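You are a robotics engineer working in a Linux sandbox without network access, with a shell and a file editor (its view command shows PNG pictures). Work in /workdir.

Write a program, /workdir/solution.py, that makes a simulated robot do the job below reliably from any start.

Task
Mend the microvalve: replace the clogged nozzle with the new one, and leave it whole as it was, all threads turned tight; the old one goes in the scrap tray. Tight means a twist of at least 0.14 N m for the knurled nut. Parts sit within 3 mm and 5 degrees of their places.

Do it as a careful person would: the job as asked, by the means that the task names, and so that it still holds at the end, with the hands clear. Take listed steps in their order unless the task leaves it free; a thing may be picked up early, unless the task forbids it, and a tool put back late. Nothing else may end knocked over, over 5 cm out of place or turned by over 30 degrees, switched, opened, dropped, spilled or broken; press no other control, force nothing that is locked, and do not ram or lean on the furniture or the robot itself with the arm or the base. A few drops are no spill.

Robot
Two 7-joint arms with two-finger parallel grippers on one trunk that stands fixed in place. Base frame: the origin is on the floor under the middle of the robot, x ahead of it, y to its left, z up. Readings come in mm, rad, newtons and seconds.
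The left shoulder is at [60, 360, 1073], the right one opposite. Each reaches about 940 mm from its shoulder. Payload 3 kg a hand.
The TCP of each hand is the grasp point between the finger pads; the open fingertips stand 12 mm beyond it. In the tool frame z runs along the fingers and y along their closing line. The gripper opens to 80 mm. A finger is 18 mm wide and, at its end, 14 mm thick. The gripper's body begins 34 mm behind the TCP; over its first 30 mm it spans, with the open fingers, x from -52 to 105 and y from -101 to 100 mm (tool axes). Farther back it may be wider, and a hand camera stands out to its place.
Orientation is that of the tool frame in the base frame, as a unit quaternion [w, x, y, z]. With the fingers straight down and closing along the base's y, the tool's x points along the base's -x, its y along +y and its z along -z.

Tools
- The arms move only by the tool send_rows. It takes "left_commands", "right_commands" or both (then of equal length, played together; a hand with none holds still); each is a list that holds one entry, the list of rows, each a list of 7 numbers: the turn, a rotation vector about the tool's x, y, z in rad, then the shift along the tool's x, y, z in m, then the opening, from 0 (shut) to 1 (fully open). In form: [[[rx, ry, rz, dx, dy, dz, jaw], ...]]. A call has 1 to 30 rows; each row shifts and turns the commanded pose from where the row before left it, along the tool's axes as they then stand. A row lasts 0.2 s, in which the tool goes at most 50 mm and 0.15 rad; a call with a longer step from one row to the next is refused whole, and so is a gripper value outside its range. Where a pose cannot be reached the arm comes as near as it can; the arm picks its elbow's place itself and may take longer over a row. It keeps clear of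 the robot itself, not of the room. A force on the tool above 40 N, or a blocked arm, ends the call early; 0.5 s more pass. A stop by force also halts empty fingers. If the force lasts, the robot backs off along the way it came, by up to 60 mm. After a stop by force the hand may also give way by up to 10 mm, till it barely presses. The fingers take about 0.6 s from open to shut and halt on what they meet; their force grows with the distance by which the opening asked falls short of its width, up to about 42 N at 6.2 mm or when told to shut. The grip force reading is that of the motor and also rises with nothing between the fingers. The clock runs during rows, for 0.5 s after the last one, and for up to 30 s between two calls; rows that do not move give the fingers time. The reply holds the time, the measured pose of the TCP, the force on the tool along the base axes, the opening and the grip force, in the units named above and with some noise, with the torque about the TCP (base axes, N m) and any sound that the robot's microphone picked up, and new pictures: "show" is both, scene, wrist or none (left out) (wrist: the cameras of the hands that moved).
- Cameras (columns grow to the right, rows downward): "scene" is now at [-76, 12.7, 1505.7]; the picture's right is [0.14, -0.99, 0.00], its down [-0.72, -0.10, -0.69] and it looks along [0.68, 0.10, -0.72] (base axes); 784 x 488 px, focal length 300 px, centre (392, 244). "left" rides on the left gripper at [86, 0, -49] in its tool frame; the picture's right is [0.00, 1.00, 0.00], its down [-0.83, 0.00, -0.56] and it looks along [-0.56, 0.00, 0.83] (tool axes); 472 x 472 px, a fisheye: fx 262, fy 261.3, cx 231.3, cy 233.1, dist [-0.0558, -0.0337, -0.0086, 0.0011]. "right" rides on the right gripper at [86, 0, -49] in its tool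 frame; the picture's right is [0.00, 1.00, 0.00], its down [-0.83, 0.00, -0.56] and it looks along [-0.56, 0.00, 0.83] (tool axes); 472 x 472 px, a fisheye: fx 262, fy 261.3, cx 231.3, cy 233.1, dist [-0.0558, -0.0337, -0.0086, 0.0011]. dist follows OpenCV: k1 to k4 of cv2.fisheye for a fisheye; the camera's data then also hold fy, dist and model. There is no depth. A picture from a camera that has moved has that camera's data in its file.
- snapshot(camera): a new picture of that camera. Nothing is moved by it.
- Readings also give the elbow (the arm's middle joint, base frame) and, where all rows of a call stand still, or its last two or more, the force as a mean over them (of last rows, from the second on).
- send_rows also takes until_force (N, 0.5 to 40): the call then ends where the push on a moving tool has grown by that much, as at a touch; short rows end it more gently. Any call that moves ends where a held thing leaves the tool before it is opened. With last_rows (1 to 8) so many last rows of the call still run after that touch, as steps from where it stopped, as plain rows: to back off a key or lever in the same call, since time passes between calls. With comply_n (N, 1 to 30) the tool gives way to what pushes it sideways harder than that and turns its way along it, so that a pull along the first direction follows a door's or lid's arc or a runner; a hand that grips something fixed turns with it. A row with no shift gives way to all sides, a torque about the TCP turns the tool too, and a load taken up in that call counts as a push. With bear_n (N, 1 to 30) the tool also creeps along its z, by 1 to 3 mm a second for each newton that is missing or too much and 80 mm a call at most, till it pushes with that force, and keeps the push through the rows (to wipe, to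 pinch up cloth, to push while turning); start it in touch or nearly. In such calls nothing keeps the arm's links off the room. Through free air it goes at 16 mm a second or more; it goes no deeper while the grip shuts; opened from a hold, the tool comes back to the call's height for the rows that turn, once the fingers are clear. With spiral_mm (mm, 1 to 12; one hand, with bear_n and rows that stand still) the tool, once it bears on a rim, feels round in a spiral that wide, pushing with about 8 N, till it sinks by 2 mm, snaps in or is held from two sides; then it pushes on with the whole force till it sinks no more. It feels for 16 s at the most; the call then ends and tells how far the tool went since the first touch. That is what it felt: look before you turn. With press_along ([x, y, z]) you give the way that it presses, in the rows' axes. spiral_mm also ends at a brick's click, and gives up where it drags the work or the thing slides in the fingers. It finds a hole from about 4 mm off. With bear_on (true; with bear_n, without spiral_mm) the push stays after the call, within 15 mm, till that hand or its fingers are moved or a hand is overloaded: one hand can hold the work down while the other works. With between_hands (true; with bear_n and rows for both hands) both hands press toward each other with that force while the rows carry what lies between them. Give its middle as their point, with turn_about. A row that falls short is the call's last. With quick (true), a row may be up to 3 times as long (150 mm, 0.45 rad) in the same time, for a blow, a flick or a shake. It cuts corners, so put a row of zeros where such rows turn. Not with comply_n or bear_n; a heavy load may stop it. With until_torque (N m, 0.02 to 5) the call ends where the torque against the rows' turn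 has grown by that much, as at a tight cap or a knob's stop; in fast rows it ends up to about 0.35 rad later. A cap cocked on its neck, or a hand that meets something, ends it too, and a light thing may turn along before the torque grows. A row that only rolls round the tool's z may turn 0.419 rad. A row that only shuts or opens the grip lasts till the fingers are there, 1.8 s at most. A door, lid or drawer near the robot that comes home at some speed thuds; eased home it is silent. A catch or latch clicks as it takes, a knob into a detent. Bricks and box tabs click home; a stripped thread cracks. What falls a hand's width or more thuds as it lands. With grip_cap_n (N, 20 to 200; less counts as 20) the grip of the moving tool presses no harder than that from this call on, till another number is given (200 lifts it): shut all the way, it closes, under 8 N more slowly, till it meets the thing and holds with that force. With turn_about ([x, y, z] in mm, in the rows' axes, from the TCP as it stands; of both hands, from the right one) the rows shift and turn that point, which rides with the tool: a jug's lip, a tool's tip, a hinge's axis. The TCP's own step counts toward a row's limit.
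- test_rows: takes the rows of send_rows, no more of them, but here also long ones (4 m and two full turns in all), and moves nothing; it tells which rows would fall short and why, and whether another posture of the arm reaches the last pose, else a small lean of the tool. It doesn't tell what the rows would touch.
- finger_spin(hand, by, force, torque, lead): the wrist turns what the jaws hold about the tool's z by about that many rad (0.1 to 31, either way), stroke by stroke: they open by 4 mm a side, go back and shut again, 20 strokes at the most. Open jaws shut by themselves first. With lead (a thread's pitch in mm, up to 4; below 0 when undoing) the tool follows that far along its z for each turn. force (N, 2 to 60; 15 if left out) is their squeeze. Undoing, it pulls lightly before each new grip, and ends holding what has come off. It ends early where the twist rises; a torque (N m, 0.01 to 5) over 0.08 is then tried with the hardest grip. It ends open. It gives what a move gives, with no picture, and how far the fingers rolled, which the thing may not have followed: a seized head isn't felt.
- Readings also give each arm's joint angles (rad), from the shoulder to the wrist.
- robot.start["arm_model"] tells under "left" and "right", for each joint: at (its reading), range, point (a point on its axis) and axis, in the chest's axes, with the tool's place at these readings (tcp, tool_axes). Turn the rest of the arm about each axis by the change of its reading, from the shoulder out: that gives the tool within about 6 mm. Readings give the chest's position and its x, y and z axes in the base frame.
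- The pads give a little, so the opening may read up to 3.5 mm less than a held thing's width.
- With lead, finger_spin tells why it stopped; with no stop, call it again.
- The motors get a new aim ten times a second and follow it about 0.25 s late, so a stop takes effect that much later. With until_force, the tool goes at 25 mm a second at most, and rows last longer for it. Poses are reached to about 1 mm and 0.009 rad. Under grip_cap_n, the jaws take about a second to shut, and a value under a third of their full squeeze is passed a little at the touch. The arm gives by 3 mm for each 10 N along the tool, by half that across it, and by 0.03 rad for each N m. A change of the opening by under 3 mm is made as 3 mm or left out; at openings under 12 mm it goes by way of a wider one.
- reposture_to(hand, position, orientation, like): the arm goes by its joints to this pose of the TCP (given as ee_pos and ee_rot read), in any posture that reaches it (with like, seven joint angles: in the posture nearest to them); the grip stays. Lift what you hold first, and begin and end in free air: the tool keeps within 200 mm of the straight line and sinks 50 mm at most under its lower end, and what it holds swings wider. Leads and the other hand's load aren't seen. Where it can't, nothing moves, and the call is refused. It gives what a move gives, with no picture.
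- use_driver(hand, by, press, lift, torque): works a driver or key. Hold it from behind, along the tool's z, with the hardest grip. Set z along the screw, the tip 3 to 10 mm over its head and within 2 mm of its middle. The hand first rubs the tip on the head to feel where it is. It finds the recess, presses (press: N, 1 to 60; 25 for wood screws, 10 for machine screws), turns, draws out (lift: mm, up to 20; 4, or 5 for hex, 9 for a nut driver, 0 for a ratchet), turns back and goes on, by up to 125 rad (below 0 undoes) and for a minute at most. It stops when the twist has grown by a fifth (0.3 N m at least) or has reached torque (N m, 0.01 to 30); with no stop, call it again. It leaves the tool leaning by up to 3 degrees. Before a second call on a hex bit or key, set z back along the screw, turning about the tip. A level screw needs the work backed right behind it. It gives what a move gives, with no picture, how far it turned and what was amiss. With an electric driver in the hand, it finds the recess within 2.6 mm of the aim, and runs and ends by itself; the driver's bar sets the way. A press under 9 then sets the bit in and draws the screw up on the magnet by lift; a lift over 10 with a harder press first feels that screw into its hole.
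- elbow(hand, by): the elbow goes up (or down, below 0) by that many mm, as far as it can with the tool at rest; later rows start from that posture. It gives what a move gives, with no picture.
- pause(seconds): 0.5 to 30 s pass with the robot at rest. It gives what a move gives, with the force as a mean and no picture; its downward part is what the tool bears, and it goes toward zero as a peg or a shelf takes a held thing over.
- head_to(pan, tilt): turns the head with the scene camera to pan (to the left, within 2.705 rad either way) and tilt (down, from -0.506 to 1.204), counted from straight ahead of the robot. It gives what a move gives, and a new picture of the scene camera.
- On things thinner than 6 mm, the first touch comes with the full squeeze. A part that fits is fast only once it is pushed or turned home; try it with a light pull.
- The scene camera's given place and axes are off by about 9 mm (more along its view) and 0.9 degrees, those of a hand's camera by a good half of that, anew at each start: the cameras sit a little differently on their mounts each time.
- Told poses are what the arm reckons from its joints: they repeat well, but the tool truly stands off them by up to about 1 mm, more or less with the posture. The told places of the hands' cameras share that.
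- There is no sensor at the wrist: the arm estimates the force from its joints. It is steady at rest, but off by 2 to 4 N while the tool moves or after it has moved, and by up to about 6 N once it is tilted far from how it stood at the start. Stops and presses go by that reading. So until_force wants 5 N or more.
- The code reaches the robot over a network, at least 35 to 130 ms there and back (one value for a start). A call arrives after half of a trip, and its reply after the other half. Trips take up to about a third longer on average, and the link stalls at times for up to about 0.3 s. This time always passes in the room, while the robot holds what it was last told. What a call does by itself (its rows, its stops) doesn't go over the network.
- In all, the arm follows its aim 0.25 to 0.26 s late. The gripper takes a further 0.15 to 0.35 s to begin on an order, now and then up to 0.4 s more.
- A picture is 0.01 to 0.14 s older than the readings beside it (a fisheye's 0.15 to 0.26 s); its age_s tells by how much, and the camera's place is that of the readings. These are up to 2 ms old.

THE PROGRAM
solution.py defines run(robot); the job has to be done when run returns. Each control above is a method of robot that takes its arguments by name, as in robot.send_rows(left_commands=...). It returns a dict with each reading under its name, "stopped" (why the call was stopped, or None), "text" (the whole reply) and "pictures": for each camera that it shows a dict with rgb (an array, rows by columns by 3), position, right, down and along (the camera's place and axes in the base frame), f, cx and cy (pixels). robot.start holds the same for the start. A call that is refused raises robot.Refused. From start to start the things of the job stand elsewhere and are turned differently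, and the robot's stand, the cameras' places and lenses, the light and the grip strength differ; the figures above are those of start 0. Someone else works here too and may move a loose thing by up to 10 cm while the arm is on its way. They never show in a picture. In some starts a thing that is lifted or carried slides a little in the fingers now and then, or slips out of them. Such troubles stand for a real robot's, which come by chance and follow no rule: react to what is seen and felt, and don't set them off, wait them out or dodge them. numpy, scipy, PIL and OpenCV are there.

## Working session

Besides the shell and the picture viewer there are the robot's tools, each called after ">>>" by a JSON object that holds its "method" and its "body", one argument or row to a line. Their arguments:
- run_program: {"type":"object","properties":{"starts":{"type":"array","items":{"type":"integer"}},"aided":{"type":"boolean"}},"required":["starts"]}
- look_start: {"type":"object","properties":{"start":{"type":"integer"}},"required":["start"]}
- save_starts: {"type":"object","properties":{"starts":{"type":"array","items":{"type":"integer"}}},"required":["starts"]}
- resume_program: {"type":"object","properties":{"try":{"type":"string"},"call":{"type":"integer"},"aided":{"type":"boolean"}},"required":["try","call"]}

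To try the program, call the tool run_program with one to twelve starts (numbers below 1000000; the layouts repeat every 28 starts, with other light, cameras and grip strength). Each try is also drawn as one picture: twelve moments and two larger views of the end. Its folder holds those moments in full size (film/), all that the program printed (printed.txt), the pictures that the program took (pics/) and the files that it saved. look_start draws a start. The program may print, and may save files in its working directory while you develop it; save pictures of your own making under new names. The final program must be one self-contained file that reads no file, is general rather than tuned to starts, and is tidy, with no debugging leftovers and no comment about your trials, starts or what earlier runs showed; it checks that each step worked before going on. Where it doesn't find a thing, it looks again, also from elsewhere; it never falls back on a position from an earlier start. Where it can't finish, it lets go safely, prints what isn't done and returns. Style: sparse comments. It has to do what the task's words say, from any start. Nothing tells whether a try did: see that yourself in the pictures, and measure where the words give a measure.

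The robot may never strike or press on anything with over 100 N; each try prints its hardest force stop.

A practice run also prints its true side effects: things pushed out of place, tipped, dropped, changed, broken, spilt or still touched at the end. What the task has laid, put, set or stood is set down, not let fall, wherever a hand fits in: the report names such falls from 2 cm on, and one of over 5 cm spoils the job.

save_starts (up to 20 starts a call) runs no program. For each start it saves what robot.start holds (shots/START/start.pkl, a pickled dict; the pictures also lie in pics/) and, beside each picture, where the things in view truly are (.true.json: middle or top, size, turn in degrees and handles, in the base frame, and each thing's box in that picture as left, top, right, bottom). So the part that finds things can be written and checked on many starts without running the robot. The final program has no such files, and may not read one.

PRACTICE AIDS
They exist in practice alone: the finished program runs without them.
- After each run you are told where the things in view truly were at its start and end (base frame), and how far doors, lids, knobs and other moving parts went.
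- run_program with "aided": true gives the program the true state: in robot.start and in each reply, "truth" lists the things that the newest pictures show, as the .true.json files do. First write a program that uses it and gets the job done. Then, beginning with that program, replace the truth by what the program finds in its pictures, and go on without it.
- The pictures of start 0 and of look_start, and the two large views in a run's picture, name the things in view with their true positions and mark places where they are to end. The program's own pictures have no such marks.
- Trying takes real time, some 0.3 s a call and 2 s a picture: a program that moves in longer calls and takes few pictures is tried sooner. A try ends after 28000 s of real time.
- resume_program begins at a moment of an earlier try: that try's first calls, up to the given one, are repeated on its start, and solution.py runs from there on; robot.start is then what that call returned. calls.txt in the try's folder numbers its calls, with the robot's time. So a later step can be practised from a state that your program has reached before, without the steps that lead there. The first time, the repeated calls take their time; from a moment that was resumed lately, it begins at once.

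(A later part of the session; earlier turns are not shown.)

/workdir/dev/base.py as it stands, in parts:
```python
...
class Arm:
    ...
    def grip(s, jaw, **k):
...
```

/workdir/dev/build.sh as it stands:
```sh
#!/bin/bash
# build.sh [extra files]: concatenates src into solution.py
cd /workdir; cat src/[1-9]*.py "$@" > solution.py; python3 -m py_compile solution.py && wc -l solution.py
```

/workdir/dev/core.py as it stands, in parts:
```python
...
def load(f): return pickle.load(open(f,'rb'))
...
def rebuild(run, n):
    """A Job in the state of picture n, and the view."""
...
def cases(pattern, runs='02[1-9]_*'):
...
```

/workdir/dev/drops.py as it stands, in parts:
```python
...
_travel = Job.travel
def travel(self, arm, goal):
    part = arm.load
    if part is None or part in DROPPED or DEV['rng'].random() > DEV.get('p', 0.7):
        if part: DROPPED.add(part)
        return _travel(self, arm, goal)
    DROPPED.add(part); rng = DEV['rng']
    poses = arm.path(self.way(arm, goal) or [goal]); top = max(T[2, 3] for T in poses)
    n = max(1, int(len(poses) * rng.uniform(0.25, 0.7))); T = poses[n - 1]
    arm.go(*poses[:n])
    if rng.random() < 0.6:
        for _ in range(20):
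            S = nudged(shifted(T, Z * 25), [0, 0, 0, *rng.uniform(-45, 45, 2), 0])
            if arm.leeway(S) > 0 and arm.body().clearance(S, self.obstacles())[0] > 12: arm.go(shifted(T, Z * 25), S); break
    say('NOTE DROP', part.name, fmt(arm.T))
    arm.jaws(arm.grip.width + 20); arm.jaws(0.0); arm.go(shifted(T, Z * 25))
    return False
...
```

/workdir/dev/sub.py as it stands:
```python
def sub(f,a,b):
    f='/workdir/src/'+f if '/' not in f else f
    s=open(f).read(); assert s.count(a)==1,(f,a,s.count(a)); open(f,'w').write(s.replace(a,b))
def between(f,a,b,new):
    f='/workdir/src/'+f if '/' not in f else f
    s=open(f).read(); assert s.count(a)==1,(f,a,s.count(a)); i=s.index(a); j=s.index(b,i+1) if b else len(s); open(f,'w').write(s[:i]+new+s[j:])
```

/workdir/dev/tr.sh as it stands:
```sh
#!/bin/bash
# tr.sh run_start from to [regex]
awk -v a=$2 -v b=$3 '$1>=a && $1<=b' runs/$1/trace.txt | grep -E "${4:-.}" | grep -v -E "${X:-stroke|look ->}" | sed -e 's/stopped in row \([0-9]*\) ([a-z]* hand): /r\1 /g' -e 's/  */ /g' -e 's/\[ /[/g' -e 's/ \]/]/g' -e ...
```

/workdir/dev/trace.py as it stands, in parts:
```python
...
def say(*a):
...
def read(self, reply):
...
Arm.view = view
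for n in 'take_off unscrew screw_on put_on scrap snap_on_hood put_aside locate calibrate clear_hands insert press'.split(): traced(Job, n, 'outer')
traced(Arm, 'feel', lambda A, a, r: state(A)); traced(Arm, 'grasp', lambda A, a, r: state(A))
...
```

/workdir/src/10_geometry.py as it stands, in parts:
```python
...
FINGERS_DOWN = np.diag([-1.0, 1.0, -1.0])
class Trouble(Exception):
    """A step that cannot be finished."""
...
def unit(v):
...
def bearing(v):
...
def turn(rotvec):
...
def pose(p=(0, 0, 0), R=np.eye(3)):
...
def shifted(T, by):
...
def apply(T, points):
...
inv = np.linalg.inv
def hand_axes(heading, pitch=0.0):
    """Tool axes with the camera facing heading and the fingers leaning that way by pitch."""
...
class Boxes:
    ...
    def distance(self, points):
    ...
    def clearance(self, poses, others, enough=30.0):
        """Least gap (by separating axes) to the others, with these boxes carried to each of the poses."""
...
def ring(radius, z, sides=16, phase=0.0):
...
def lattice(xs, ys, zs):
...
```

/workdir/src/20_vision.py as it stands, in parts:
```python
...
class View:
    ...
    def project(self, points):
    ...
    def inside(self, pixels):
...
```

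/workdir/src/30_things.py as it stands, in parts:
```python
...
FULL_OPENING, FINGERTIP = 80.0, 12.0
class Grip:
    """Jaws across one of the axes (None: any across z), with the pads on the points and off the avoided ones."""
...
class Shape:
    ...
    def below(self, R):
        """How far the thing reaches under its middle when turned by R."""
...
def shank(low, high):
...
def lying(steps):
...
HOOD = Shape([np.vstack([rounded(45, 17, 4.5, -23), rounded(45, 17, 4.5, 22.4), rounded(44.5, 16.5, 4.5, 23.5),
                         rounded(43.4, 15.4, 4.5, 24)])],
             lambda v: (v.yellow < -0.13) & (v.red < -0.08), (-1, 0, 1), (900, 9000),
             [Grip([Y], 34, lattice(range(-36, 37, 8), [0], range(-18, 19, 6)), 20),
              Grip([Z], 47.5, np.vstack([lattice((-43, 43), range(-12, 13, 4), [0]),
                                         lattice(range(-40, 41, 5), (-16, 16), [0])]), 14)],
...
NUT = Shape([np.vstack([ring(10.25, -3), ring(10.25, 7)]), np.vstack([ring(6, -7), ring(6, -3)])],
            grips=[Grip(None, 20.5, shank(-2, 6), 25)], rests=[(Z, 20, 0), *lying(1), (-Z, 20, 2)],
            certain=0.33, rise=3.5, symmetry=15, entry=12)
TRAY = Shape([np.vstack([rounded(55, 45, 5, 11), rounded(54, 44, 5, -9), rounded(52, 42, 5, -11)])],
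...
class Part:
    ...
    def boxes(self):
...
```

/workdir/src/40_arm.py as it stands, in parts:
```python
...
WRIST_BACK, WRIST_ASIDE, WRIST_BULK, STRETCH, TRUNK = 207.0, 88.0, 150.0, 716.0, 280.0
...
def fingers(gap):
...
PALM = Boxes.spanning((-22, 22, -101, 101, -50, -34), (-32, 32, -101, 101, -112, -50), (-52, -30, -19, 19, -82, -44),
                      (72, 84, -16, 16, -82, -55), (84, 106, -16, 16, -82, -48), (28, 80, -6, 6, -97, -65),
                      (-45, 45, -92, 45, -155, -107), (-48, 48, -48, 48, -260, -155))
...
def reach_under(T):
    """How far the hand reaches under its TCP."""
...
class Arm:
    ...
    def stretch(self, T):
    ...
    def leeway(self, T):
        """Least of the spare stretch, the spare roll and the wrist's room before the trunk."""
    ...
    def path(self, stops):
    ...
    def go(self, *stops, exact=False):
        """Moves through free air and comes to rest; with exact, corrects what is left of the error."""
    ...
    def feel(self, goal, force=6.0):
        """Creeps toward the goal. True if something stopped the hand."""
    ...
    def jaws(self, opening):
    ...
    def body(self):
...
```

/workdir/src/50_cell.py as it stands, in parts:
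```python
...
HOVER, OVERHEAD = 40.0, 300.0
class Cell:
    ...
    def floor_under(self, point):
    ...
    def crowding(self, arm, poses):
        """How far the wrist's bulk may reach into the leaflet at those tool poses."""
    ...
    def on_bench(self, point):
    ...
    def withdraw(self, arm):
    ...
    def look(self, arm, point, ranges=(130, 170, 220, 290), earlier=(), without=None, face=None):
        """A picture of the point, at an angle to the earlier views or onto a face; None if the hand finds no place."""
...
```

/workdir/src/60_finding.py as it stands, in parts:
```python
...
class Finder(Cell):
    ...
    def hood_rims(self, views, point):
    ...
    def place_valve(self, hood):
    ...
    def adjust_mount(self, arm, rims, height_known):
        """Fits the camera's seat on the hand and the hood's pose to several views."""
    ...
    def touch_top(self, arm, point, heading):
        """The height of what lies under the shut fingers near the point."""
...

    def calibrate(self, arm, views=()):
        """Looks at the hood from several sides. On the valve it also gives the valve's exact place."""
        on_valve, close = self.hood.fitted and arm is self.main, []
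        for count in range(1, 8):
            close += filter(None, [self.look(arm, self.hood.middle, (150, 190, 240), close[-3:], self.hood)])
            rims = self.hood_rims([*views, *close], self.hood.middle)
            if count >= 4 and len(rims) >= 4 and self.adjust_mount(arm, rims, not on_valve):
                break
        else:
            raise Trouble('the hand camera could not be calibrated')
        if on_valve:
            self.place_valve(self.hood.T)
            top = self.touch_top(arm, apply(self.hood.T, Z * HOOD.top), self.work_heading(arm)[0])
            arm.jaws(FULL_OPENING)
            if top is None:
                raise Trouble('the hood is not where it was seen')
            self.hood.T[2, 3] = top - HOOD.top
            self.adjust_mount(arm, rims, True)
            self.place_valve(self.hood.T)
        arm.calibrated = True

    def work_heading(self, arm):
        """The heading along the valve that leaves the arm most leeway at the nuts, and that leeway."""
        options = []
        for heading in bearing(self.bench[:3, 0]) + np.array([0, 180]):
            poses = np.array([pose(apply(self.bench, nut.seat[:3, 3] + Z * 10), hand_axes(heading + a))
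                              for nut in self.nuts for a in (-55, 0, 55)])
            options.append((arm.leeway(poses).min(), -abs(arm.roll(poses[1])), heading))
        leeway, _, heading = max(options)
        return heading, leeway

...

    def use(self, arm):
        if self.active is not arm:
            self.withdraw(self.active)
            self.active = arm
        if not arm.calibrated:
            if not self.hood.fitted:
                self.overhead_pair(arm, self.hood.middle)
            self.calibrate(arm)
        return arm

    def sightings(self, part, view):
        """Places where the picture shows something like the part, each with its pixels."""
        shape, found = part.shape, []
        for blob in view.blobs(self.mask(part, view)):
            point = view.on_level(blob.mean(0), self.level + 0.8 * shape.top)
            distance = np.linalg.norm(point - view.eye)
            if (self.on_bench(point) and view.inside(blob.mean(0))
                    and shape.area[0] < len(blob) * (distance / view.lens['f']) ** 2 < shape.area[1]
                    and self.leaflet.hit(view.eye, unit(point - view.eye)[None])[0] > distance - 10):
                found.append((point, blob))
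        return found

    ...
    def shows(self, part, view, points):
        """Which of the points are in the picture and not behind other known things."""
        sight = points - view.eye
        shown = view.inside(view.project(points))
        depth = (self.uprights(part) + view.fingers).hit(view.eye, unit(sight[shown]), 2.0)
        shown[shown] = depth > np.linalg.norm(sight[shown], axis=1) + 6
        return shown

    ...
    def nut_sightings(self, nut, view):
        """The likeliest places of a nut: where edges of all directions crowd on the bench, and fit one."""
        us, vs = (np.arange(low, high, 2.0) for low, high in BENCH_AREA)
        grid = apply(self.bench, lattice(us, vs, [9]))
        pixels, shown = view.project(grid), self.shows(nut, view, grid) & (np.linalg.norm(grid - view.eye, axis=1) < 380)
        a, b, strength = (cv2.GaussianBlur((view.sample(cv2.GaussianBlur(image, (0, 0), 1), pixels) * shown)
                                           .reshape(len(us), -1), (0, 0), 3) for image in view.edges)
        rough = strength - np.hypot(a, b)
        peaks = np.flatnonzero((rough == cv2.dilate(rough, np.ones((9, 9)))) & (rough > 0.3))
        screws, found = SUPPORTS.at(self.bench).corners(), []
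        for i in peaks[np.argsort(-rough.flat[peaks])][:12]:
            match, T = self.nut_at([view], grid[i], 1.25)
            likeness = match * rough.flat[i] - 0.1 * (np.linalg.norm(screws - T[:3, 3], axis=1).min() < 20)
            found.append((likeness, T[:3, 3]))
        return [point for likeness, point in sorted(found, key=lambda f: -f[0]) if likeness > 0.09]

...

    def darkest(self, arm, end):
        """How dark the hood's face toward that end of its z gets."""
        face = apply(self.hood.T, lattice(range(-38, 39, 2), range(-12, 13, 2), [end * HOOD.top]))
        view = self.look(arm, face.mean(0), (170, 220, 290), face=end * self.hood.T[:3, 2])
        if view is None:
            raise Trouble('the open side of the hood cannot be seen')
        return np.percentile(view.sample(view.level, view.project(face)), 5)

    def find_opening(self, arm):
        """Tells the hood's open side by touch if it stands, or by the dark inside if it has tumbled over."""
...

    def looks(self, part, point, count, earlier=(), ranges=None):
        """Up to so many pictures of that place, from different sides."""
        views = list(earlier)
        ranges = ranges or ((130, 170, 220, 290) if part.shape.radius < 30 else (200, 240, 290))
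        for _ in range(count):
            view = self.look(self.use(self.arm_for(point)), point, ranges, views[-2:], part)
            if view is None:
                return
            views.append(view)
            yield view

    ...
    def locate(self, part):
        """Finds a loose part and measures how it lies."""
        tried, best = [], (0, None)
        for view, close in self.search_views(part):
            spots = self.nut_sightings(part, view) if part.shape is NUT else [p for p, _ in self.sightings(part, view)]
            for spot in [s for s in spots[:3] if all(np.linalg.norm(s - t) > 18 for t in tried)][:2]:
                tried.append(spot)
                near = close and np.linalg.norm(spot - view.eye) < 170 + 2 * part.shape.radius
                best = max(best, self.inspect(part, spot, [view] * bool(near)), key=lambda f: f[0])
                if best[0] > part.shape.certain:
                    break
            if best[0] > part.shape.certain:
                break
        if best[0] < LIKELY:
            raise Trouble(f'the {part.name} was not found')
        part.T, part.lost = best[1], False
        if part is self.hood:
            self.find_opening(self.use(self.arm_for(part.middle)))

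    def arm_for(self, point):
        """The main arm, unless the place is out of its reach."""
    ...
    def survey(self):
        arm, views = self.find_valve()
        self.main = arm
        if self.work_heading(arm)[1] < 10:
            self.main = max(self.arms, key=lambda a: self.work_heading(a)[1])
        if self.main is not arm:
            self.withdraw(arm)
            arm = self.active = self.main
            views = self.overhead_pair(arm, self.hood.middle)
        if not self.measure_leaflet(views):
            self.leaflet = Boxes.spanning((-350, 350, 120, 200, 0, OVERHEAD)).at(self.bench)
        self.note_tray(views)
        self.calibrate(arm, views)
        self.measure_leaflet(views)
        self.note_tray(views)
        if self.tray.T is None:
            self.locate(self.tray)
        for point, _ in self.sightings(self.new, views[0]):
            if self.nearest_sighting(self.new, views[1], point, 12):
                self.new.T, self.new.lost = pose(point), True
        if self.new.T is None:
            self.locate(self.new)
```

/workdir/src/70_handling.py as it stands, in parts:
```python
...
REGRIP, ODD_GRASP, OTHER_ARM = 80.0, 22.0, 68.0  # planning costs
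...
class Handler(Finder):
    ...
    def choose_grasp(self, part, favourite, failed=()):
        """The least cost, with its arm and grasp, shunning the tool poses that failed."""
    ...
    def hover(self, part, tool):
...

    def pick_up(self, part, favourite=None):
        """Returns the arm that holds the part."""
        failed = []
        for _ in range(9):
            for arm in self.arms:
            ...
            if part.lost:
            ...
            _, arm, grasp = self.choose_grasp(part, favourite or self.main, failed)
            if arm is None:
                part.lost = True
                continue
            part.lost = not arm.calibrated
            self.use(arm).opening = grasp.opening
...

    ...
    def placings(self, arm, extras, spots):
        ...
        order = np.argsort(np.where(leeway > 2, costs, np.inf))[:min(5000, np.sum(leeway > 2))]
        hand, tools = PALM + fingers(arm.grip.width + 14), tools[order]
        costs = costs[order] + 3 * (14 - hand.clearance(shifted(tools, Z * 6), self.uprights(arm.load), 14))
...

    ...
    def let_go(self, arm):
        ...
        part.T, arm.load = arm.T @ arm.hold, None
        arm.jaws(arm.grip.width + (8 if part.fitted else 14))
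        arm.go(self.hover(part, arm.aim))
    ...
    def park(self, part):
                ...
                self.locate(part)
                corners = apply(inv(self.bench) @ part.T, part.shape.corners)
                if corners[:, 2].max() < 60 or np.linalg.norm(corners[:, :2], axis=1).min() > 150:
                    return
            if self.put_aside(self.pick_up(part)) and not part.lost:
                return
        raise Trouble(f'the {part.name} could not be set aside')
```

```bash
cd /workdir && cat > e.py <<'EOF'
exec(open('dev/sub.py').read())
sub('30_things.py',"grips=[Grip(None, 20.5, shank(-2, 6), 25)], rests","grips=[Grip(None, 20.5, shank(-2, 6), 25), Grip([Z], 14, ring(3, 0, 6), 60, spread=11)],\n            rests")
sub('30_things.py',"*lying(1), (-Z, 20, 2)],\n            certain","*lying(1), (-Z, 20, 2)], certain")
sub('70_handling.py',"arm.jaws(arm.grip.width + (8 if part.fitted else 14))","arm.jaws(max(arm.gap, arm.grip.width) + (8 if part.fitted else 14))")
sub('70_handling.py',"hand, tools = PALM + fingers(arm.grip.width + 14), tools[order]","hand, tools = PALM + fingers(arm.gap + 15), tools[order]")
sub('70_handling.py','''    def pick_up(self''','''    def pushes(self, part):
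        """Strokes of the shut fingers that bring the part toward open ground: cost, arm, first and last tool pose."""
        obstacles, uprights, hand = self.obstacles(part), self.uprights(part), PALM + fingers(0)
        corners, floor = apply(part.T, part.shape.corners), self.floor_under(part.middle)
        turns = [hand_axes(*angles) for angles in itertools.product(range(0, 360, 15), range(-45, 46, 15))]
        for way, length in itertools.product(ring(1, 0, 16), (30, 60)):
            goal, track = part.middle + length * way, [shifted(part.T, Z * 2 + s * way) for s in range(10, length + 1, 10)]
            if not self.on_bench(goal + 30 * way) or part.shape.boxes.clearance(track, obstacles).min() < 0:
                continue
            behind = part.middle - way * (((part.middle - corners) @ way).max() + 18)
            height = max(floor, self.floor_under(behind)) + 1.5
            starts = np.array([pose([*behind[:2], height + reach_under(R)] - FINGERTIP * R[:, 2] * [1, 1, 0], R) for R in turns])
            ends = shifted(starts, way * (length + 6))
            gaps = np.min([hand.clearance(tools, obstacles, 6) for tools in (starts, (starts + ends) / 2, ends)]
                          + [hand.clearance(shifted(starts, Z * z), obstacles + part.boxes, 6) for z in (0, 20, HOVER)], 0)
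            for arm in self.arms:
                costs = (OTHER_ARM * (arm is not self.main) - min(uprights.distance(goal)[0], 80) + 30 * (1 + starts[:, 2, 2])
                         + self.crowding(arm, starts) + max(0, arm.stretch(pose(goal, FINGERS_DOWN)) - STRETCH + 30))
                costs[(gaps < 1) | (np.minimum(arm.leeway(starts), arm.leeway(ends)) < 2)] = np.inf
                if np.isfinite(costs.min()):
                    yield costs.min(), arm, starts[costs.argmin()], ends[costs.argmin()]

    def push_free(self, part):
        """Pushes a part away from where the jaws don't get round it."""
        for _, arm, start, end in sorted(self.pushes(part), key=lambda push: push[0])[:8]:
            self.use(arm).opening = 0.0
            stops = self.way(arm, self.hover(part, start), start, end)
            if stops and arm.go(*stops):
                if not arm.feel(start, 7):
                    arm.feel(end, 9)
                    part.T = shifted(part.T, (arm.T - start)[:3, 3])
                arm.go(self.hover(part, arm.aim))
                return

    def pick_up(self''')
sub('70_handling.py','''            if arm is None:
                part.lost = True
''','''            if arm is None:
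                self.push_free(part)
                part.lost = True
''')
EOF
python3 e.py; cat > dev/mc.py <<'EOF'
exec(open('/workdir/dev/core.py').read())
from multiprocessing import Pool
import os,time
Arm.reaches=lambda s,st: True
def scenes():
    out={}
    for run,n in cases(r'confirm heater plate v(\d+) -> True','02[4-6]_*'):
        out.setdefault(int(run.split('start')[1])%28,(run,int(n)))
    return list(out.values())
def setup(k):
    rng=np.random.default_rng(k); run,n=SC[k%len(SC)]; J,A,v=rebuild(run,n); A.load=None
    part=[J.nuts[0],J.nuts[0],J.old,J.plate][k%4]; part.fitted=False
    for _ in range(1000):
        xy=rng.normal(0,70,2)+[0,-15]; p=apply(J.bench,[*xy,0])
        lie=rng.random()<0.65 and part is not J.plate
        R=turn(Z*rng.uniform(0,360))@turn(Y*90*lie)
        T=pose([*p[:2],J.floor_under(p)+part.shape.below(R)],R)
        C=apply(T,part.shape.corners)
        if J.on_bench(p) and J.obstacles(part).distance(C+Z*.6).min()>0 and J.uprights(part).distance(T[:3,3])[0]>6: break
    part.T=T
    return J,part,(k,run,part.name,lie,np.round(xy),round(float(bearing((inv(J.bench)@T)[:3,2 if lie else 0]))))
def sample(k):
    J,part,info=setup(k); log=[]
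    for n in range(4):
        c,arm,g=J.choose_grasp(part,J.main)
        if arm: return info,n,log
        P=sorted(J.pushes(part),key=lambda p:p[0])
        if not P: return info,-1,log
        d=(P[0][3]-P[0][2])[:3,3]; part.T=shifted(part.T,d-6*unit(d)); part.T[2,3]=J.floor_under(part.middle)+part.shape.below(part.T[:3,:3]); log.append(apply(inv(J.bench),part.middle).round()[:2].tolist())
    return info,-2,log
SC=scenes()
if __name__=='__main__':
    ks=load('/tmp/mcbad.pkl') if sys.argv[1]=='bad' else range(int(sys.argv[1]))
    R=Pool(2).map(sample,ks,1)
    from collections import Counter
    print(Counter((r[0][2],r[1]) for r in R))
    if sys.argv[1]!='bad': pickle.dump([r[0][0] for r in R if r[1]],open('/tmp/mcbad.pkl','wb'))
    for r in [r for r in R if r[1]<0][:int(sys.argv[2])]: print(*r[0],r[1],r[2])
EOF
time python3 dev/mc.py 300 40
```

```text
Counter({('nut', 0): 147, ('clogged nozzle', 0): 70, ('heater plate', 0): 57, ('heater plate', -1): 7, ('heater plate', 1): 6, ('clogged nozzle', 1): 4, ('heater plate', 2): 3, ('heater plate', -2): 2, ('nut', 1): 2, ('nut', -1): 1, ('clogged nozzle', -1): 1})
3 024_start12 heater plate False [ 2. 93.] 158 -2 [[57.0, 116.0], [78.0, 95.0], [108.0, 95.0], [78.0, 95.0]]
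31 024_start12 heater plate False [54.  3.] 109 -1 []
63 024_start21 heater plate False [118.   6.] 142 -1 []
91 024_start21 heater plate False [ 61. 114.] -176 -1 []
116 024_start14 nut True [-7. 77.] -118 -1 []
118 024_start20 clogged nozzle False [-4. 81.] -35 -1 []
243 025_start7 heater plate False [59. 85.] -41 -2 [[29.0, 85.0], [59.0, 85.0], [29.0, 85.0], [59.0, 85.0]]
251 026_start111 heater plate False [ 63. -14.] 96 -1 [[75.0, 13.0]]
255 024_start12 heater plate False [-52. -82.] 148 -1 []
283 024_start12 heater plate False [ 59. -51.] 45 -1 []
287 024_start21 heater plate False [130.  47.] 82 -1 [[130.0, 77.0]]
real	7m19.680s
user	14m16.907s
sys	0m3.640s
```

```bash
cd /workdir && cat > e.py <<'EOF'
exec(open('dev/sub.py').read())
sub('70_handling.py',"ring(1, 0, 16), (30, 60))","ring(1, 0, 16), (30, 60, 90))")
sub('70_handling.py','''                corners = apply(inv(self.bench) @ part.T, part.shape.corners)
                if corners[:, 2].max() < 60 or np.linalg.norm(corners[:, :2], axis=1).min() > 150:
                    return
''','''                corners = apply(inv(self.bench) @ part.T, part.shape.corners)
                off_valve = corners[:, 2].max() < 60 or np.linalg.norm(corners[:, :2], axis=1).min() > 150
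                if off_valve and self.tray.boxes.distance(part.middle)[0] > part.shape.radius:
                    return
''')
sub('60_finding.py',"lattice(us, vs, [9])","lattice(us, vs, [11])")
sub('60_finding.py',"np.linalg.norm(sight[shown], axis=1) + 6","np.linalg.norm(sight[shown], axis=1) + 4")
between('60_finding.py','    def calibrate(self','    def work_heading','''    def calibrate(self, arm, views=()):
        """Looks at the hood from several sides; returns its outlines once they give the camera's seat."""
        close = []
        for count in range(1, 8):
            close += filter(None, [self.look(arm, self.hood.middle, (150, 190, 240), close[-3:], self.hood)])
            rims = self.hood_rims([*views, *close], self.hood.middle)
            if count >= 4 and len(rims) >= 4 and self.adjust_mount(arm, rims, self.main.calibrated):
                return rims
        return None

    def measure_valve(self, arm, views):
        """The valve's exact place, from pictures of the hood and a touch on it."""
        rims = self.calibrate(arm, views) or self.calibrate(arm)
        if not rims:
            raise Trouble('the hand camera could not be calibrated')
        self.place_valve(self.hood.T)
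        top = self.touch_top(arm, apply(self.hood.T, Z * HOOD.top), self.work_heading(arm)[0])
        arm.jaws(FULL_OPENING)
        if top is None:
            raise Trouble('the hood is not where it was seen')
        self.hood.T[2, 3] = top - HOOD.top
        self.adjust_mount(arm, rims, True)
        self.place_valve(self.hood.T)
        arm.calibrated = True

''')
sub('60_finding.py',"        self.calibrate(arm, views)\n        self.measure_leaflet","        self.measure_valve(arm, views)\n        self.measure_leaflet")
between('60_finding.py','    def use(self, arm):','    def sightings','''    def use(self, arm):
        """Makes way for the arm, and calibrates its camera the first time."""
        for _ in range(3):
            if self.active is not arm:
                self.withdraw(self.active)
                self.active = arm
            if arm.calibrated:
                return arm
            arm.calibrated = True
            if (self.hood.lost or not self.calibrate(arm)) and not self.hood.fitted:
                self.locate(self.hood)
                arm.calibrated = False
        raise Trouble('the hand camera could not be calibrated')

''')
between('60_finding.py','    def darkest','    def looks','''    def darkest(self, end):
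        """How dark the hood's face toward that end of its z gets; NaN if it cannot be seen."""
        face = apply(self.hood.T, lattice(range(-38, 39, 2), range(-12, 13, 2), [end * HOOD.top]))
        arm = self.use(self.arm_for(self.hood.middle))
        view = self.look(arm, face.mean(0), (170, 220, 290), face=end * self.hood.T[:3, 2])
        return np.percentile(view.sample(view.level, view.project(face)), 5) if view else np.nan

    def upside_down(self):
        """Whether the hood is open where its top was taken to be: by touch if it stands, else by its dark inside."""
        hood = self.hood
        if hood.T[2, 2] < 0.98:
            return self.darkest(1) < self.darkest(-1)
        top = apply(hood.T, Z * HOOD.top)
        arm, heading = max(itertools.product(self.arms, bearing(hood.T[:3, 0]) + np.array([-90, 90])),
                           key=lambda o: min(o[0].leeway(pose(top, hand_axes(o[1]))), 10) + (o[0] is self.main))
        return self.touch_top(self.use(arm), top, heading) is None

''')
sub('60_finding.py','''        part.T, part.lost = best[1], False
        if part is self.hood:
            self.find_opening(self.use(self.arm_for(part.middle)))
''','''        part.T, part.lost = best[1], False
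        part.tumbled |= part.T[2, 2] < 0.98
        if part is self.hood and part.tumbled and self.upside_down():
            part.T = part.T @ pose(R=turn(X * 180))
''')
sub('dev/trace.py',"calibrate clear_hands","calibrate push_free clear_hands")
EOF
python3 e.py; N=14 X="stroke|measure.*None|look ->" dev/tr.sh 029_start177 200 330; grep -n "measure nut" runs/029_start177/trace.txt | grep -E "m0\.(2[5-9]|[3-9])" | cut -c1-170 | head
```

```text
 200 NOTE DROP nut <[187.4 -100.8 167.1] h-149 p-11>
 201 HEARD thud
 205 > locate nut
 240 measure nut (v9,v13,v14) [65.1 -33. 17.8] -> (0.2,<[56.2 -34.9 9.8] y-23 t50@-23>) m0.19 err[-6.6 -42.5 -82.] dyaw-23 tt0
 247 measure nut (v9,v13,v14,v15) [65.1 -33. 17.8] -> (0.2,<[60.8 -34.8 7.] y33 t0@0>) m0.19 err[-3.3 -45.6 -84.8] dyaw-27 tt0
 267 measure nut (v17,v18,v19) [66.2 26.2 10.3] -> (0.2,<[59.9 29.1 9.8] y-51 t50@-51>) m0.16 err[41.2 0.2 -82.] dyaw9 tt0
 287 confirm scrap tray v23 -> False <[144.4 -111.4 11.] y57 t0@57> err[1.7 -8.9 0.2] dyaw-5 tt0
 287 measure scrap tray (v23) [134.1 -108.4 8.8] -> (0.9,<[136.5 -105.3 11.] y62 t0@62>) m0.93 err[0.4 1. 0.2] dyaw0 tt0
 305 measure nut (v24,v25,v26) [124.8 14.8 9.8] -> (0.1,<[124.8 23.2 7.] y33 t0@0>) m0.14 err[103.1 134.2 -3.8] dyaw18 tt180
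 310 confirm scrap tray v27 -> True <[134.9 -105.3 11.] y62 t0@62> err[-0.7 2.2 0.2] dyaw-0 tt0
 324 measure nut (v28,v29,v30) [218.5 18.8 9.8] -> (0.2,<[215.6 24.8 7.] y41 t0@0>) m0.20 err[168.4 71.1 -3.8] dyaw26 tt180
```

```bash
cd /workdir && cat > t.py <<'EOF'
exec(open('dev/core.py').read())
for n in (9,10,11,12,16,23,27,31,35,39):
    J,A,v=rebuild('029_start177',n); J.tray.T=rebuild('029_start177',40)[0].tray.T
    tr=np.array([661.,-196,731]); S=J.nut_sightings(J.nuts[0],v)
    print(n,J.shows(J.nuts[0],v,tr[None]+Z*1),'%.0f'%np.linalg.norm(v.eye-tr),[round(float(np.linalg.norm(s-tr))) for s in S])
EOF
python3 t.py
```

```text
9 [ True] 155 [0, 178, 138, 279, 229]
10 [ True] 287 [2, 229, 199, 317, 270, 176, 208, 167]
11 [ True] 225 [1, 99, 143, 264, 110, 116, 316]
12 [ True] 353 [1, 211, 185, 314, 209, 421, 258, 205, 207]
16 [ True] 109 [1, 237, 187, 160, 338]
23 [ True] 230 [1, 183, 158, 138, 81, 224, 101, 186, 168, 64]
27 [ True] 283 [4, 199, 178, 111, 161]
31 [False] 183 [175, 203, 246]
35 [False] 218 [106, 259, 147, 172, 199, 196]
39 [ True] 235 [2, 316, 245, 259]
```

```bash
cd /workdir && cat > e.py <<'EOF'
exec(open('dev/sub.py').read())
between('dev/drops.py',"    poses = arm.path(self.way","    say('NOTE DROP'",'''    for _ in range(200):
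        xy = rng.uniform([-120, -110], [120, 90]); clear = self.uprights(part).distance(apply(self.bench, [*xy, 20]))[0]
        T = pose(apply(self.bench, [*xy, rng.uniform(70, 150)]), turn([*rng.uniform(-25, 25, 2), 0]) @ hand_axes(rng.uniform(0, 360)))
        if 0.8 * part.shape.radius < clear < part.shape.radius + 45 and arm.leeway(T) > 0 and arm.body().clearance(T, self.obstacles())[0] > 10 and self.way(arm, T): break
    else: return _travel(self, arm, goal)
    _travel(self, arm, T)
''')
sub('dev/drops.py',"DEV.get('p', 0.7)","(0.9 if part is self.plate else 0.55)")
EOF
python3 e.py; dev/build.sh dev/trace.py dev/drops.py
```

```text
1927 solution.py
```

>>> {"method": "run_program", "body": {
  "starts": [133,200,202,203,206,208,210,213,215,218,220,222],
  "aided": true
}}

```text
start 133: the program ran to its end; ended at 1058 s after 979 calls; force stops 0; side effects: none; picture: runs/030_start133/film.png
truly, at the start (base frame, mm): nozzle middle [679.0, 73.0, 730.0], turned -119.0 degrees; nozzle hood middle [766.0, 45.0, 802.0], turned -45.0 degrees; scrap top [830.0, -150.0, 724.0], turned -29.0 degrees; scrap tray middle [830.0, -150.0, 731.0], turned -29.0 degrees
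truly, at the end (base frame, mm): nozzle middle [652.0, -25.0, 728.0], turned -105.0 degrees; heater plate middle [440.0, 101.0, 724.0], turned -60.0 degrees; nozzle hood middle [766.0, 45.0, 802.0], turned -45.0 degrees; knurled nut middle [582.0, -12.0, 727.0], turned 66.0 degrees; knurled nut middle [531.0, 27.0, 727.0], turned 91.0 degrees; clogged nozzle middle [835.0, -153.0, 738.0], turned -90.0 degrees; scrap top [830.0, -150.0, 724.0], turned -29.0 degrees
FAIL seat the new nozzle Trouble('the new nozzle does not go into its place')

start 200: the program ran to its end; ended at 1213 s after 619 calls; force stops 0; side effects: none; picture: runs/030_start200/film.png
truly, at the start (base frame, mm): nozzle middle [504.0, 57.0, 737.0], turned -12.0 degrees; nozzle hood middle [624.0, 45.0, 802.0], turned -45.0 degrees; scrap top [689.0, -137.0, 724.0], turned -69.0 degrees; scrap tray middle [689.0, -137.0, 731.0], turned -69.0 degrees
truly, at the end (base frame, mm): nozzle middle [624.0, 45.0, 800.0], turned -106.0 degrees; nozzle hood middle [624.0, 45.0, 802.0], turned -45.0 degrees; clogged nozzle middle [691.0, -139.0, 731.0], turned -68.0 degrees; scrap top [689.0, -137.0, 724.0], turned -69.0 degrees
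truly, parts that move: door lever turns from 0 (shut) to 40 (open) degrees: -0 at the start, -0 to -0 on the way, -0 at the end

start 202: the program ran to its end; ended at 867 s after 373 calls; force stops 0; side effects: none; picture: runs/030_start202/film.png
truly, at the start (base frame, mm): nozzle middle [797.0, -152.0, 734.0], turned -69.0 degrees; nozzle hood middle [660.0, 80.0, 802.0], turned -45.0 degrees; scrap top [662.0, -81.0, 724.0], turned -110.0 degrees; leaflet middle [854.0, 220.0, 853.0], turned -41.0 degrees; scrap tray middle [662.0, -81.0, 731.0], turned -110.0 degrees
truly, at the end (base frame, mm): nozzle middle [635.0, 6.0, 728.0], turned -71.0 degrees; heater plate middle [646.0, 163.0, 731.0], turned 150.0 degrees; nozzle hood middle [660.0, 80.0, 802.0], turned -45.0 degrees; knurled nut middle [462.0, 37.0, 727.0], turned 78.0 degrees; knurled nut middle [405.0, 93.0, 727.0], turned 107.0 degrees; clogged nozzle middle [662.0, -82.0, 732.0], turned 2.0 degrees; scrap top [661.0, -81.0, 724.0], turned -110.0 degrees
FAIL seat the new nozzle Trouble('the new nozzle could not be picked up')

start 203: the program ran to its end; ended at 1150 s after 522 calls; force stops 0; side effects: none; picture: runs/030_start203/film.png
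truly, at the start (base frame, mm): nozzle middle [872.0, -193.0, 734.0], turned -121.0 degrees; nozzle hood middle [660.0, 9.0, 802.0], turned -45.0 degrees; scrap top [753.0, -179.0, 724.0], turned -32.0 degrees; leaflet middle [807.0, 242.0, 853.0], turned -61.0 degrees
truly, at the end (base frame, mm): nozzle middle [660.0, 10.0, 800.0], turned -45.0 degrees; heater plate middle [660.0, 10.0, 800.0], turned -45.0 degrees; nozzle hood middle [746.0, 95.0, 737.0], turned 125.0 degrees; knurled nut middle [639.0, 30.0, 812.0], turned -118.0 degrees; knurled nut middle [681.0, -12.0, 812.0], turned 155.0 degrees; clogged nozzle middle [752.0, -180.0, 732.0], turned -4.0 degrees; scrap top [753.0, -179.0, 724.0], turned -32.0 degrees
truly, parts that move: door lever turns from 0 (shut) to 40 (open) degrees: -0 at the start, -0 to -0 on the way, -0 at the end
FAIL snap the hood on Trouble('the hood could not be picked up')

start 206: the program ran to its end; ended at 1322 s after 663 calls; force stops 0; side effects: none; picture: runs/030_start206/film.png
truly, at the start (base frame, mm): nozzle middle [765.0, 91.0, 734.0], turned -83.0 degrees; nozzle hood middle [660.0, 80.0, 802.0], turned -45.0 degrees; scrap top [672.0, -97.0, 724.0], turned -34.0 degrees; leaflet middle [811.0, 313.0, 853.0], turned -52.0 degrees; scrap tray middle [672.0, -97.0, 731.0], turned -34.0 degrees
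truly, at the end (base frame, mm): nozzle hood middle [660.0, 80.0, 802.0], turned -45.0 degrees; clogged nozzle middle [669.0, -99.0, 732.0], turned -119.0 degrees; scrap top [672.0, -97.0, 724.0], turned -34.0 degrees

start 208: the program ran to its end; ended at 1004 s after 476 calls; force stops 0; side effects: none; picture: runs/030_start208/film.png
truly, at the start (base frame, mm): nozzle middle [679.0, 234.0, 734.0], turned 129.0 degrees; nozzle hood middle [624.0, 186.0, 802.0], turned -45.0 degrees; scrap top [598.0, 16.0, 724.0], turned 177.0 degrees; scrap tray middle [598.0, 16.0, 731.0], turned 177.0 degrees
truly, at the end (base frame, mm): nozzle hood middle [624.0, 186.0, 802.0], turned -45.0 degrees; clogged nozzle middle [596.0, 18.0, 732.0], turned 77.0 degrees; scrap top [598.0, 16.0, 724.0], turned 177.0 degrees

start 210: the program ran to its end; ended at 1250 s after 606 calls; force stops 0; side effects: none; picture: runs/030_start210/film.png
truly, at the start (base frame, mm): nozzle middle [599.0, 233.0, 740.0], turned -77.0 degrees; nozzle hood middle [695.0, 115.0, 802.0], turned -45.0 degrees; scrap top [657.0, -78.0, 724.0], turned -53.0 degrees; scrap tray middle [657.0, -78.0, 731.0], turned -53.0 degrees; leaflet middle [803.0, 335.0, 853.0], turned -53.0 degrees
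truly, at the end (base frame, mm): nozzle hood middle [695.0, 115.0, 802.0], turned -45.0 degrees; clogged nozzle middle [658.0, -78.0, 738.0], turned -60.0 degrees; scrap top [657.0, -78.0, 724.0], turned -53.0 degrees

start 213: the program ran to its end; ended at 979 s after 429 calls; force stops 1, the hardest at 40 N; side effects: none; picture: runs/030_start213/film.png
truly, at the start (base frame, mm): nozzle middle [397.0, 42.0, 734.0], turned 84.0 degrees; nozzle hood middle [473.0, 90.0, 802.0], turned -90.0 degrees; scrap top [385.0, -96.0, 724.0], turned -68.0 degrees; leaflet middle [725.0, -14.0, 853.0], turned -102.0 degrees; scrap tray middle [385.0, -96.0, 731.0], turned -68.0 degrees
truly, at the end (base frame, mm): nozzle hood middle [473.0, 90.0, 802.0], turned -90.0 degrees; clogged nozzle middle [387.0, -95.0, 732.0], turned 149.0 degrees; scrap top [385.0, -96.0, 724.0], turned -68.0 degrees

start 215: the program ran to its end; ended at 1312 s after 701 calls; force stops 0; side effects: none; picture: runs/030_start215/film.png
truly, at the start (base frame, mm): nozzle middle [740.0, 71.0, 734.0], turned 55.0 degrees; nozzle hood middle [660.0, 9.0, 802.0], turned -45.0 degrees; scrap top [691.0, -154.0, 724.0], turned 110.0 degrees; leaflet middle [893.0, 127.0, 853.0], turned -50.0 degrees; scrap tray middle [691.0, -154.0, 731.0], turned 110.0 degrees
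truly, at the end (base frame, mm): nozzle middle [660.0, 9.0, 800.0], turned 16.0 degrees; nozzle hood middle [660.0, 9.0, 802.0], turned -45.0 degrees; knurled nut middle [759.0, -246.0, 727.0], turned 126.0 degrees; knurled nut middle [614.0, -58.0, 730.0], turned -154.0 degrees; clogged nozzle middle [696.0, -156.0, 731.0], turned -162.0 degrees; scrap top [691.0, -154.0, 724.0], turned 110.0 degrees
truly, parts that move: door lever turns from 0 (shut) to 40 (open) degrees: -0 at the start, -0 to -0 on the way, -0 at the end
FAIL screw a nut on tight Trouble('the nut was not found')

start 218: the program ran to its end; ended at 687 s after 342 calls; force stops 0; side effects: none; picture: runs/030_start218/film.png
truly, at the start (base frame, mm): nozzle middle [608.0, -40.0, 734.0], turned 6.0 degrees; nozzle hood middle [523.0, 40.0, 802.0], turned -90.0 degrees; scrap top [435.0, -155.0, 724.0], turned -124.0 degrees; scrap tray middle [435.0, -155.0, 731.0], turned -124.0 degrees; leaflet middle [769.0, -2.0, 853.0], turned -91.0 degrees
truly, at the end (base frame, mm): nozzle middle [326.0, -136.0, 728.0], turned -144.0 degrees; heater plate middle [558.0, 170.0, 730.0], turned -104.0 degrees; nozzle hood middle [523.0, 40.0, 802.0], turned -90.0 degrees; knurled nut middle [394.0, -11.0, 727.0], turned 77.0 degrees; knurled nut middle [467.0, -42.0, 730.0], turned -9.0 degrees; clogged nozzle middle [429.0, -159.0, 732.0], turned -16.0 degrees; scrap top [435.0, -155.0, 724.0], turned -124.0 degrees
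FAIL seat the new nozzle Trouble('the new nozzle was not found')

start 220: the program ran to its end; ended at 564 s after 278 calls; force stops 0; side effects: none; picture: runs/030_start220/film.png
truly, at the start (base frame, mm): nozzle middle [645.0, 29.0, 734.0], turned -106.0 degrees; nozzle hood middle [523.0, 40.0, 802.0], turned -90.0 degrees; scrap top [392.0, -115.0, 724.0], turned -29.0 degrees; scrap tray middle [392.0, -115.0, 731.0], turned -29.0 degrees; leaflet middle [798.0, 88.0, 853.0], turned -90.0 degrees
truly, at the end (base frame, mm): nozzle middle [523.0, 40.0, 800.0], turned -91.0 degrees; heater plate middle [417.0, 57.0, 724.0], turned -124.0 degrees; nozzle hood middle [523.0, 40.0, 802.0], turned -90.0 degrees; knurled nut middle [472.0, -190.0, 727.0], turned 15.0 degrees; knurled nut middle [393.0, -231.0, 727.0], turned 22.0 degrees; clogged nozzle middle [392.0, -115.0, 738.0], turned -90.0 degrees; scrap top [392.0, -115.0, 724.0], turned -29.0 degrees
FAIL put the heater plate back Trouble('the heater plate could not be picked up')

start 222: the program ran to its end; ended at 865 s after 449 calls; force stops 0; side effects: none; picture: runs/030_start222/film.png
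truly, at the start (base frame, mm): nozzle middle [667.0, 114.0, 742.0], turned 29.0 degrees; nozzle hood middle [695.0, 45.0, 802.0], turned -45.0 degrees; scrap top [598.0, -37.0, 724.0], turned -39.0 degrees; scrap tray middle [598.0, -37.0, 731.0], turned -39.0 degrees
truly, at the end (base frame, mm): nozzle middle [554.0, -35.0, 738.0], turned 17.0 degrees; heater plate middle [791.0, 74.0, 724.0], turned -135.0 degrees; nozzle hood middle [695.0, 45.0, 802.0], turned -45.0 degrees; knurled nut middle [680.0, -125.0, 727.0], turned 73.0 degrees; knurled nut middle [713.0, 204.0, 727.0], turned 82.0 degrees; clogged nozzle middle [598.0, -36.0, 731.0], turned -4.0 degrees; scrap top [597.0, -37.0, 724.0], turned -37.0 degrees
FAIL seat the new nozzle Trouble('the new nozzle was not found')
```

```bash
cd /workdir && for s in 133 202 203 215 218 220 222; do echo == $s; grep -E "DROP|FAIL|push_free" runs/030_start$s/trace.txt | sed 's/  */ /g' | cut -c1-70 | tail -7; done; N=36 X="stroke|measure.*None|look ->" dev/tr.sh 030_start133 690 790
```

```text
== 133
 315 NOTE DROP nut <[-87.7 -98. 129.5] h-173 p21>
 956 NOTE FAIL seat the new nozzle the new nozzle does not go into its
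== 202
 618 > push_free new nozzle
 652 > push_free new nozzle
 685 > push_free new nozzle
 718 > push_free new nozzle
 751 > push_free new nozzle
 784 > push_free new nozzle
 808 NOTE FAIL seat the new nozzle the new nozzle could not be picked 
== 203
 1027 > push_free hood
 1048 > push_free hood
 1070 > push_free hood
 1092 > push_free hood
 1114 > push_free hood
 1136 > push_free hood
 1136 NOTE FAIL snap the hood on the hood could not be picked up
== 215
 365 NOTE DROP heater plate <[-45.5 75.5 142.9] h169 p-25>
 395 NOTE DROP clogged nozzle <[-53.4 -64.4 141. ] h-152 p-8>
 485 NOTE DROP new nozzle <[ 65.2 -69.7 127. ] h27 p-9>
 612 > push_free nut
 641 > push_free nut
 687 > push_free nut
 1132 NOTE FAIL screw a nut on tight the nut was not found
== 218
 97 NOTE DROP hood <[-77.8 -71.7 73.4] h-35 p-15>
 364 NOTE DROP nut <[ 19.9 -71.9 130.4] h179 p-19>
 401 NOTE DROP heater plate <[-86.6 49.3 133.4] h-55 p7>
 431 NOTE DROP clogged nozzle <[-60.5 23.4 133.4] h-94 p-17>
 572 NOTE FAIL seat the new nozzle the new nozzle was not found
== 220
 438 > push_free heater plate
 446 > push_free heater plate
 456 > push_free heater plate
 464 > push_free heater plate
 472 > push_free heater plate
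 483 > push_free heater plate
 483 NOTE FAIL put the heater plate back the heater plate could not be
== 222
 70 NOTE DROP hood <[115.3 -37.9 85.8] h-37 p2>
 340 NOTE DROP nut <[-85.3 56.9 145.1] h-161 p-11>
 424 NOTE DROP heater plate <[ 39.4 86.6 149.3] h93 p15>
 460 NOTE DROP clogged nozzle <[-59.9 -61. 118.2] h-26 p-0>
 550 NOTE DROP new nozzle <[ -49.4 -106.8 79.7] h115 p11>
 702 NOTE FAIL seat the new nozzle the new nozzle was not found
 697 confirm new nozzle v44 -> True <[-49.3 -110.3 8.5] y-150 t90@30> err[0.5 -0.8 0.6] dyaw30 tt90
 700 feel <[-55.3 -113.8 13.9] h30 p0> 7 -> False <[-55.4 -114.1 14.3] h30 p-0> gap32.4 
 703 grasp grip17 -> True <[-55.4 -114. 14.4] h30 p-0> gap18.4 
 704 > put_aside L
 704 choose_grasp -> (82.6,L,<[-31. -132.8 15.5] h-165 p15> open36 grip17 hold[3.8 0. 6.3]) 
 704 NOTE unreachable L <[11.8 -116.9 14.4] h105 p-0>
 704 NOTE unreachable L <[11.8 -116.9 14.4] h105 p-0>
 704 NOTE unreachable L <[11.8 -116.9 14.4] h105 p-0>
 704 NOTE unreachable L <[-36.9 -148.2 14.4] h-15 p-0>
 704 NOTE unreachable L <[-36.9 -148.2 14.4] h-15 p-0>
 704 NOTE unreachable L <[-36.9 -148.2 14.4] h-15 p-0>
 704 choose_grasp -> (68.5,L,<[-52.3 -106.1 16.1] h-60 p-50> open34 grip17 hold[-8.7 0. 1.4]) 
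 704 NOTE unreachable L <[11.8 -116.9 14.4] h105 p-0>
 704 NOTE unreachable L <[11.8 -116.9 14.4] h105 p-0>
 704 NOTE unreachable L <[11.8 -116.9 14.4] h105 p-0>
 704 NOTE unreachable L <[-3.8 -186.4 14.4] h-150 p-0>
 704 NOTE unreachable L <[-3.8 -186.4 14.4] h-150 p-0>
 704 NOTE unreachable L <[-3.8 -186.4 14.4] h-150 p-0>
 704 choose_grasp -> (82.6,L,<[-31. -132.8 15.5] h-165 p15> open36 grip17 hold[3.8 0. 6.3]) 
 704 choose_grasp -> (69.1,L,<[-212.2 -158.2 15.5] h75 p15> open34 grip12 hold[-6.4 -0. 9.]) 
 704 NOTE unreachable L <[11.8 -116.9 14.4] h105 p-0>
 704 NOTE unreachable L <[11.8 -116.9 14.4] h105 p-0>
 704 NOTE unreachable L <[11.8 -116.9 14.4] h105 p-0>
 704 NOTE unreachable L <[-16.9 -188.2 14.4] h-15 p-0>
 704 NOTE unreachable L <[-16.9 -188.2 14.4] h-15 p-0>
 704 NOTE unreachable L <[-16.9 -188.2 14.4] h-15 p-0>
 704 > set_down L <[-36.2 -133.6 14.4] h30 p-0>
 713 feel <[-36.2 -133.6 6.4] h30 p-0> 6 -> True <[-37.3 -132.9 14.6] h30 p0> gap18.4 r9 F 
 716 > locate new nozzle
 716 NOTE unreachable L <[-19.6 -122.7 67.3] h30 p-0>
 716 NOTE unreachable L <[-19.6 -122.7 67.3] h30 p-0>
 716 NOTE unreachable L <[-19.6 -122.7 67.3] h30 p-0>
 716 NOTE unreachable L <[-21.7 -120. 67.3] h45 p-0>
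 716 NOTE unreachable L <[-21.7 -120. 67.3] h45 p-0>
 716 NOTE unreachable L <[-21.7 -120. 67.3] h45 p-0>
 716 NOTE unreachable L <[-18.2 -125.9 67.3] h15 p-0>
```

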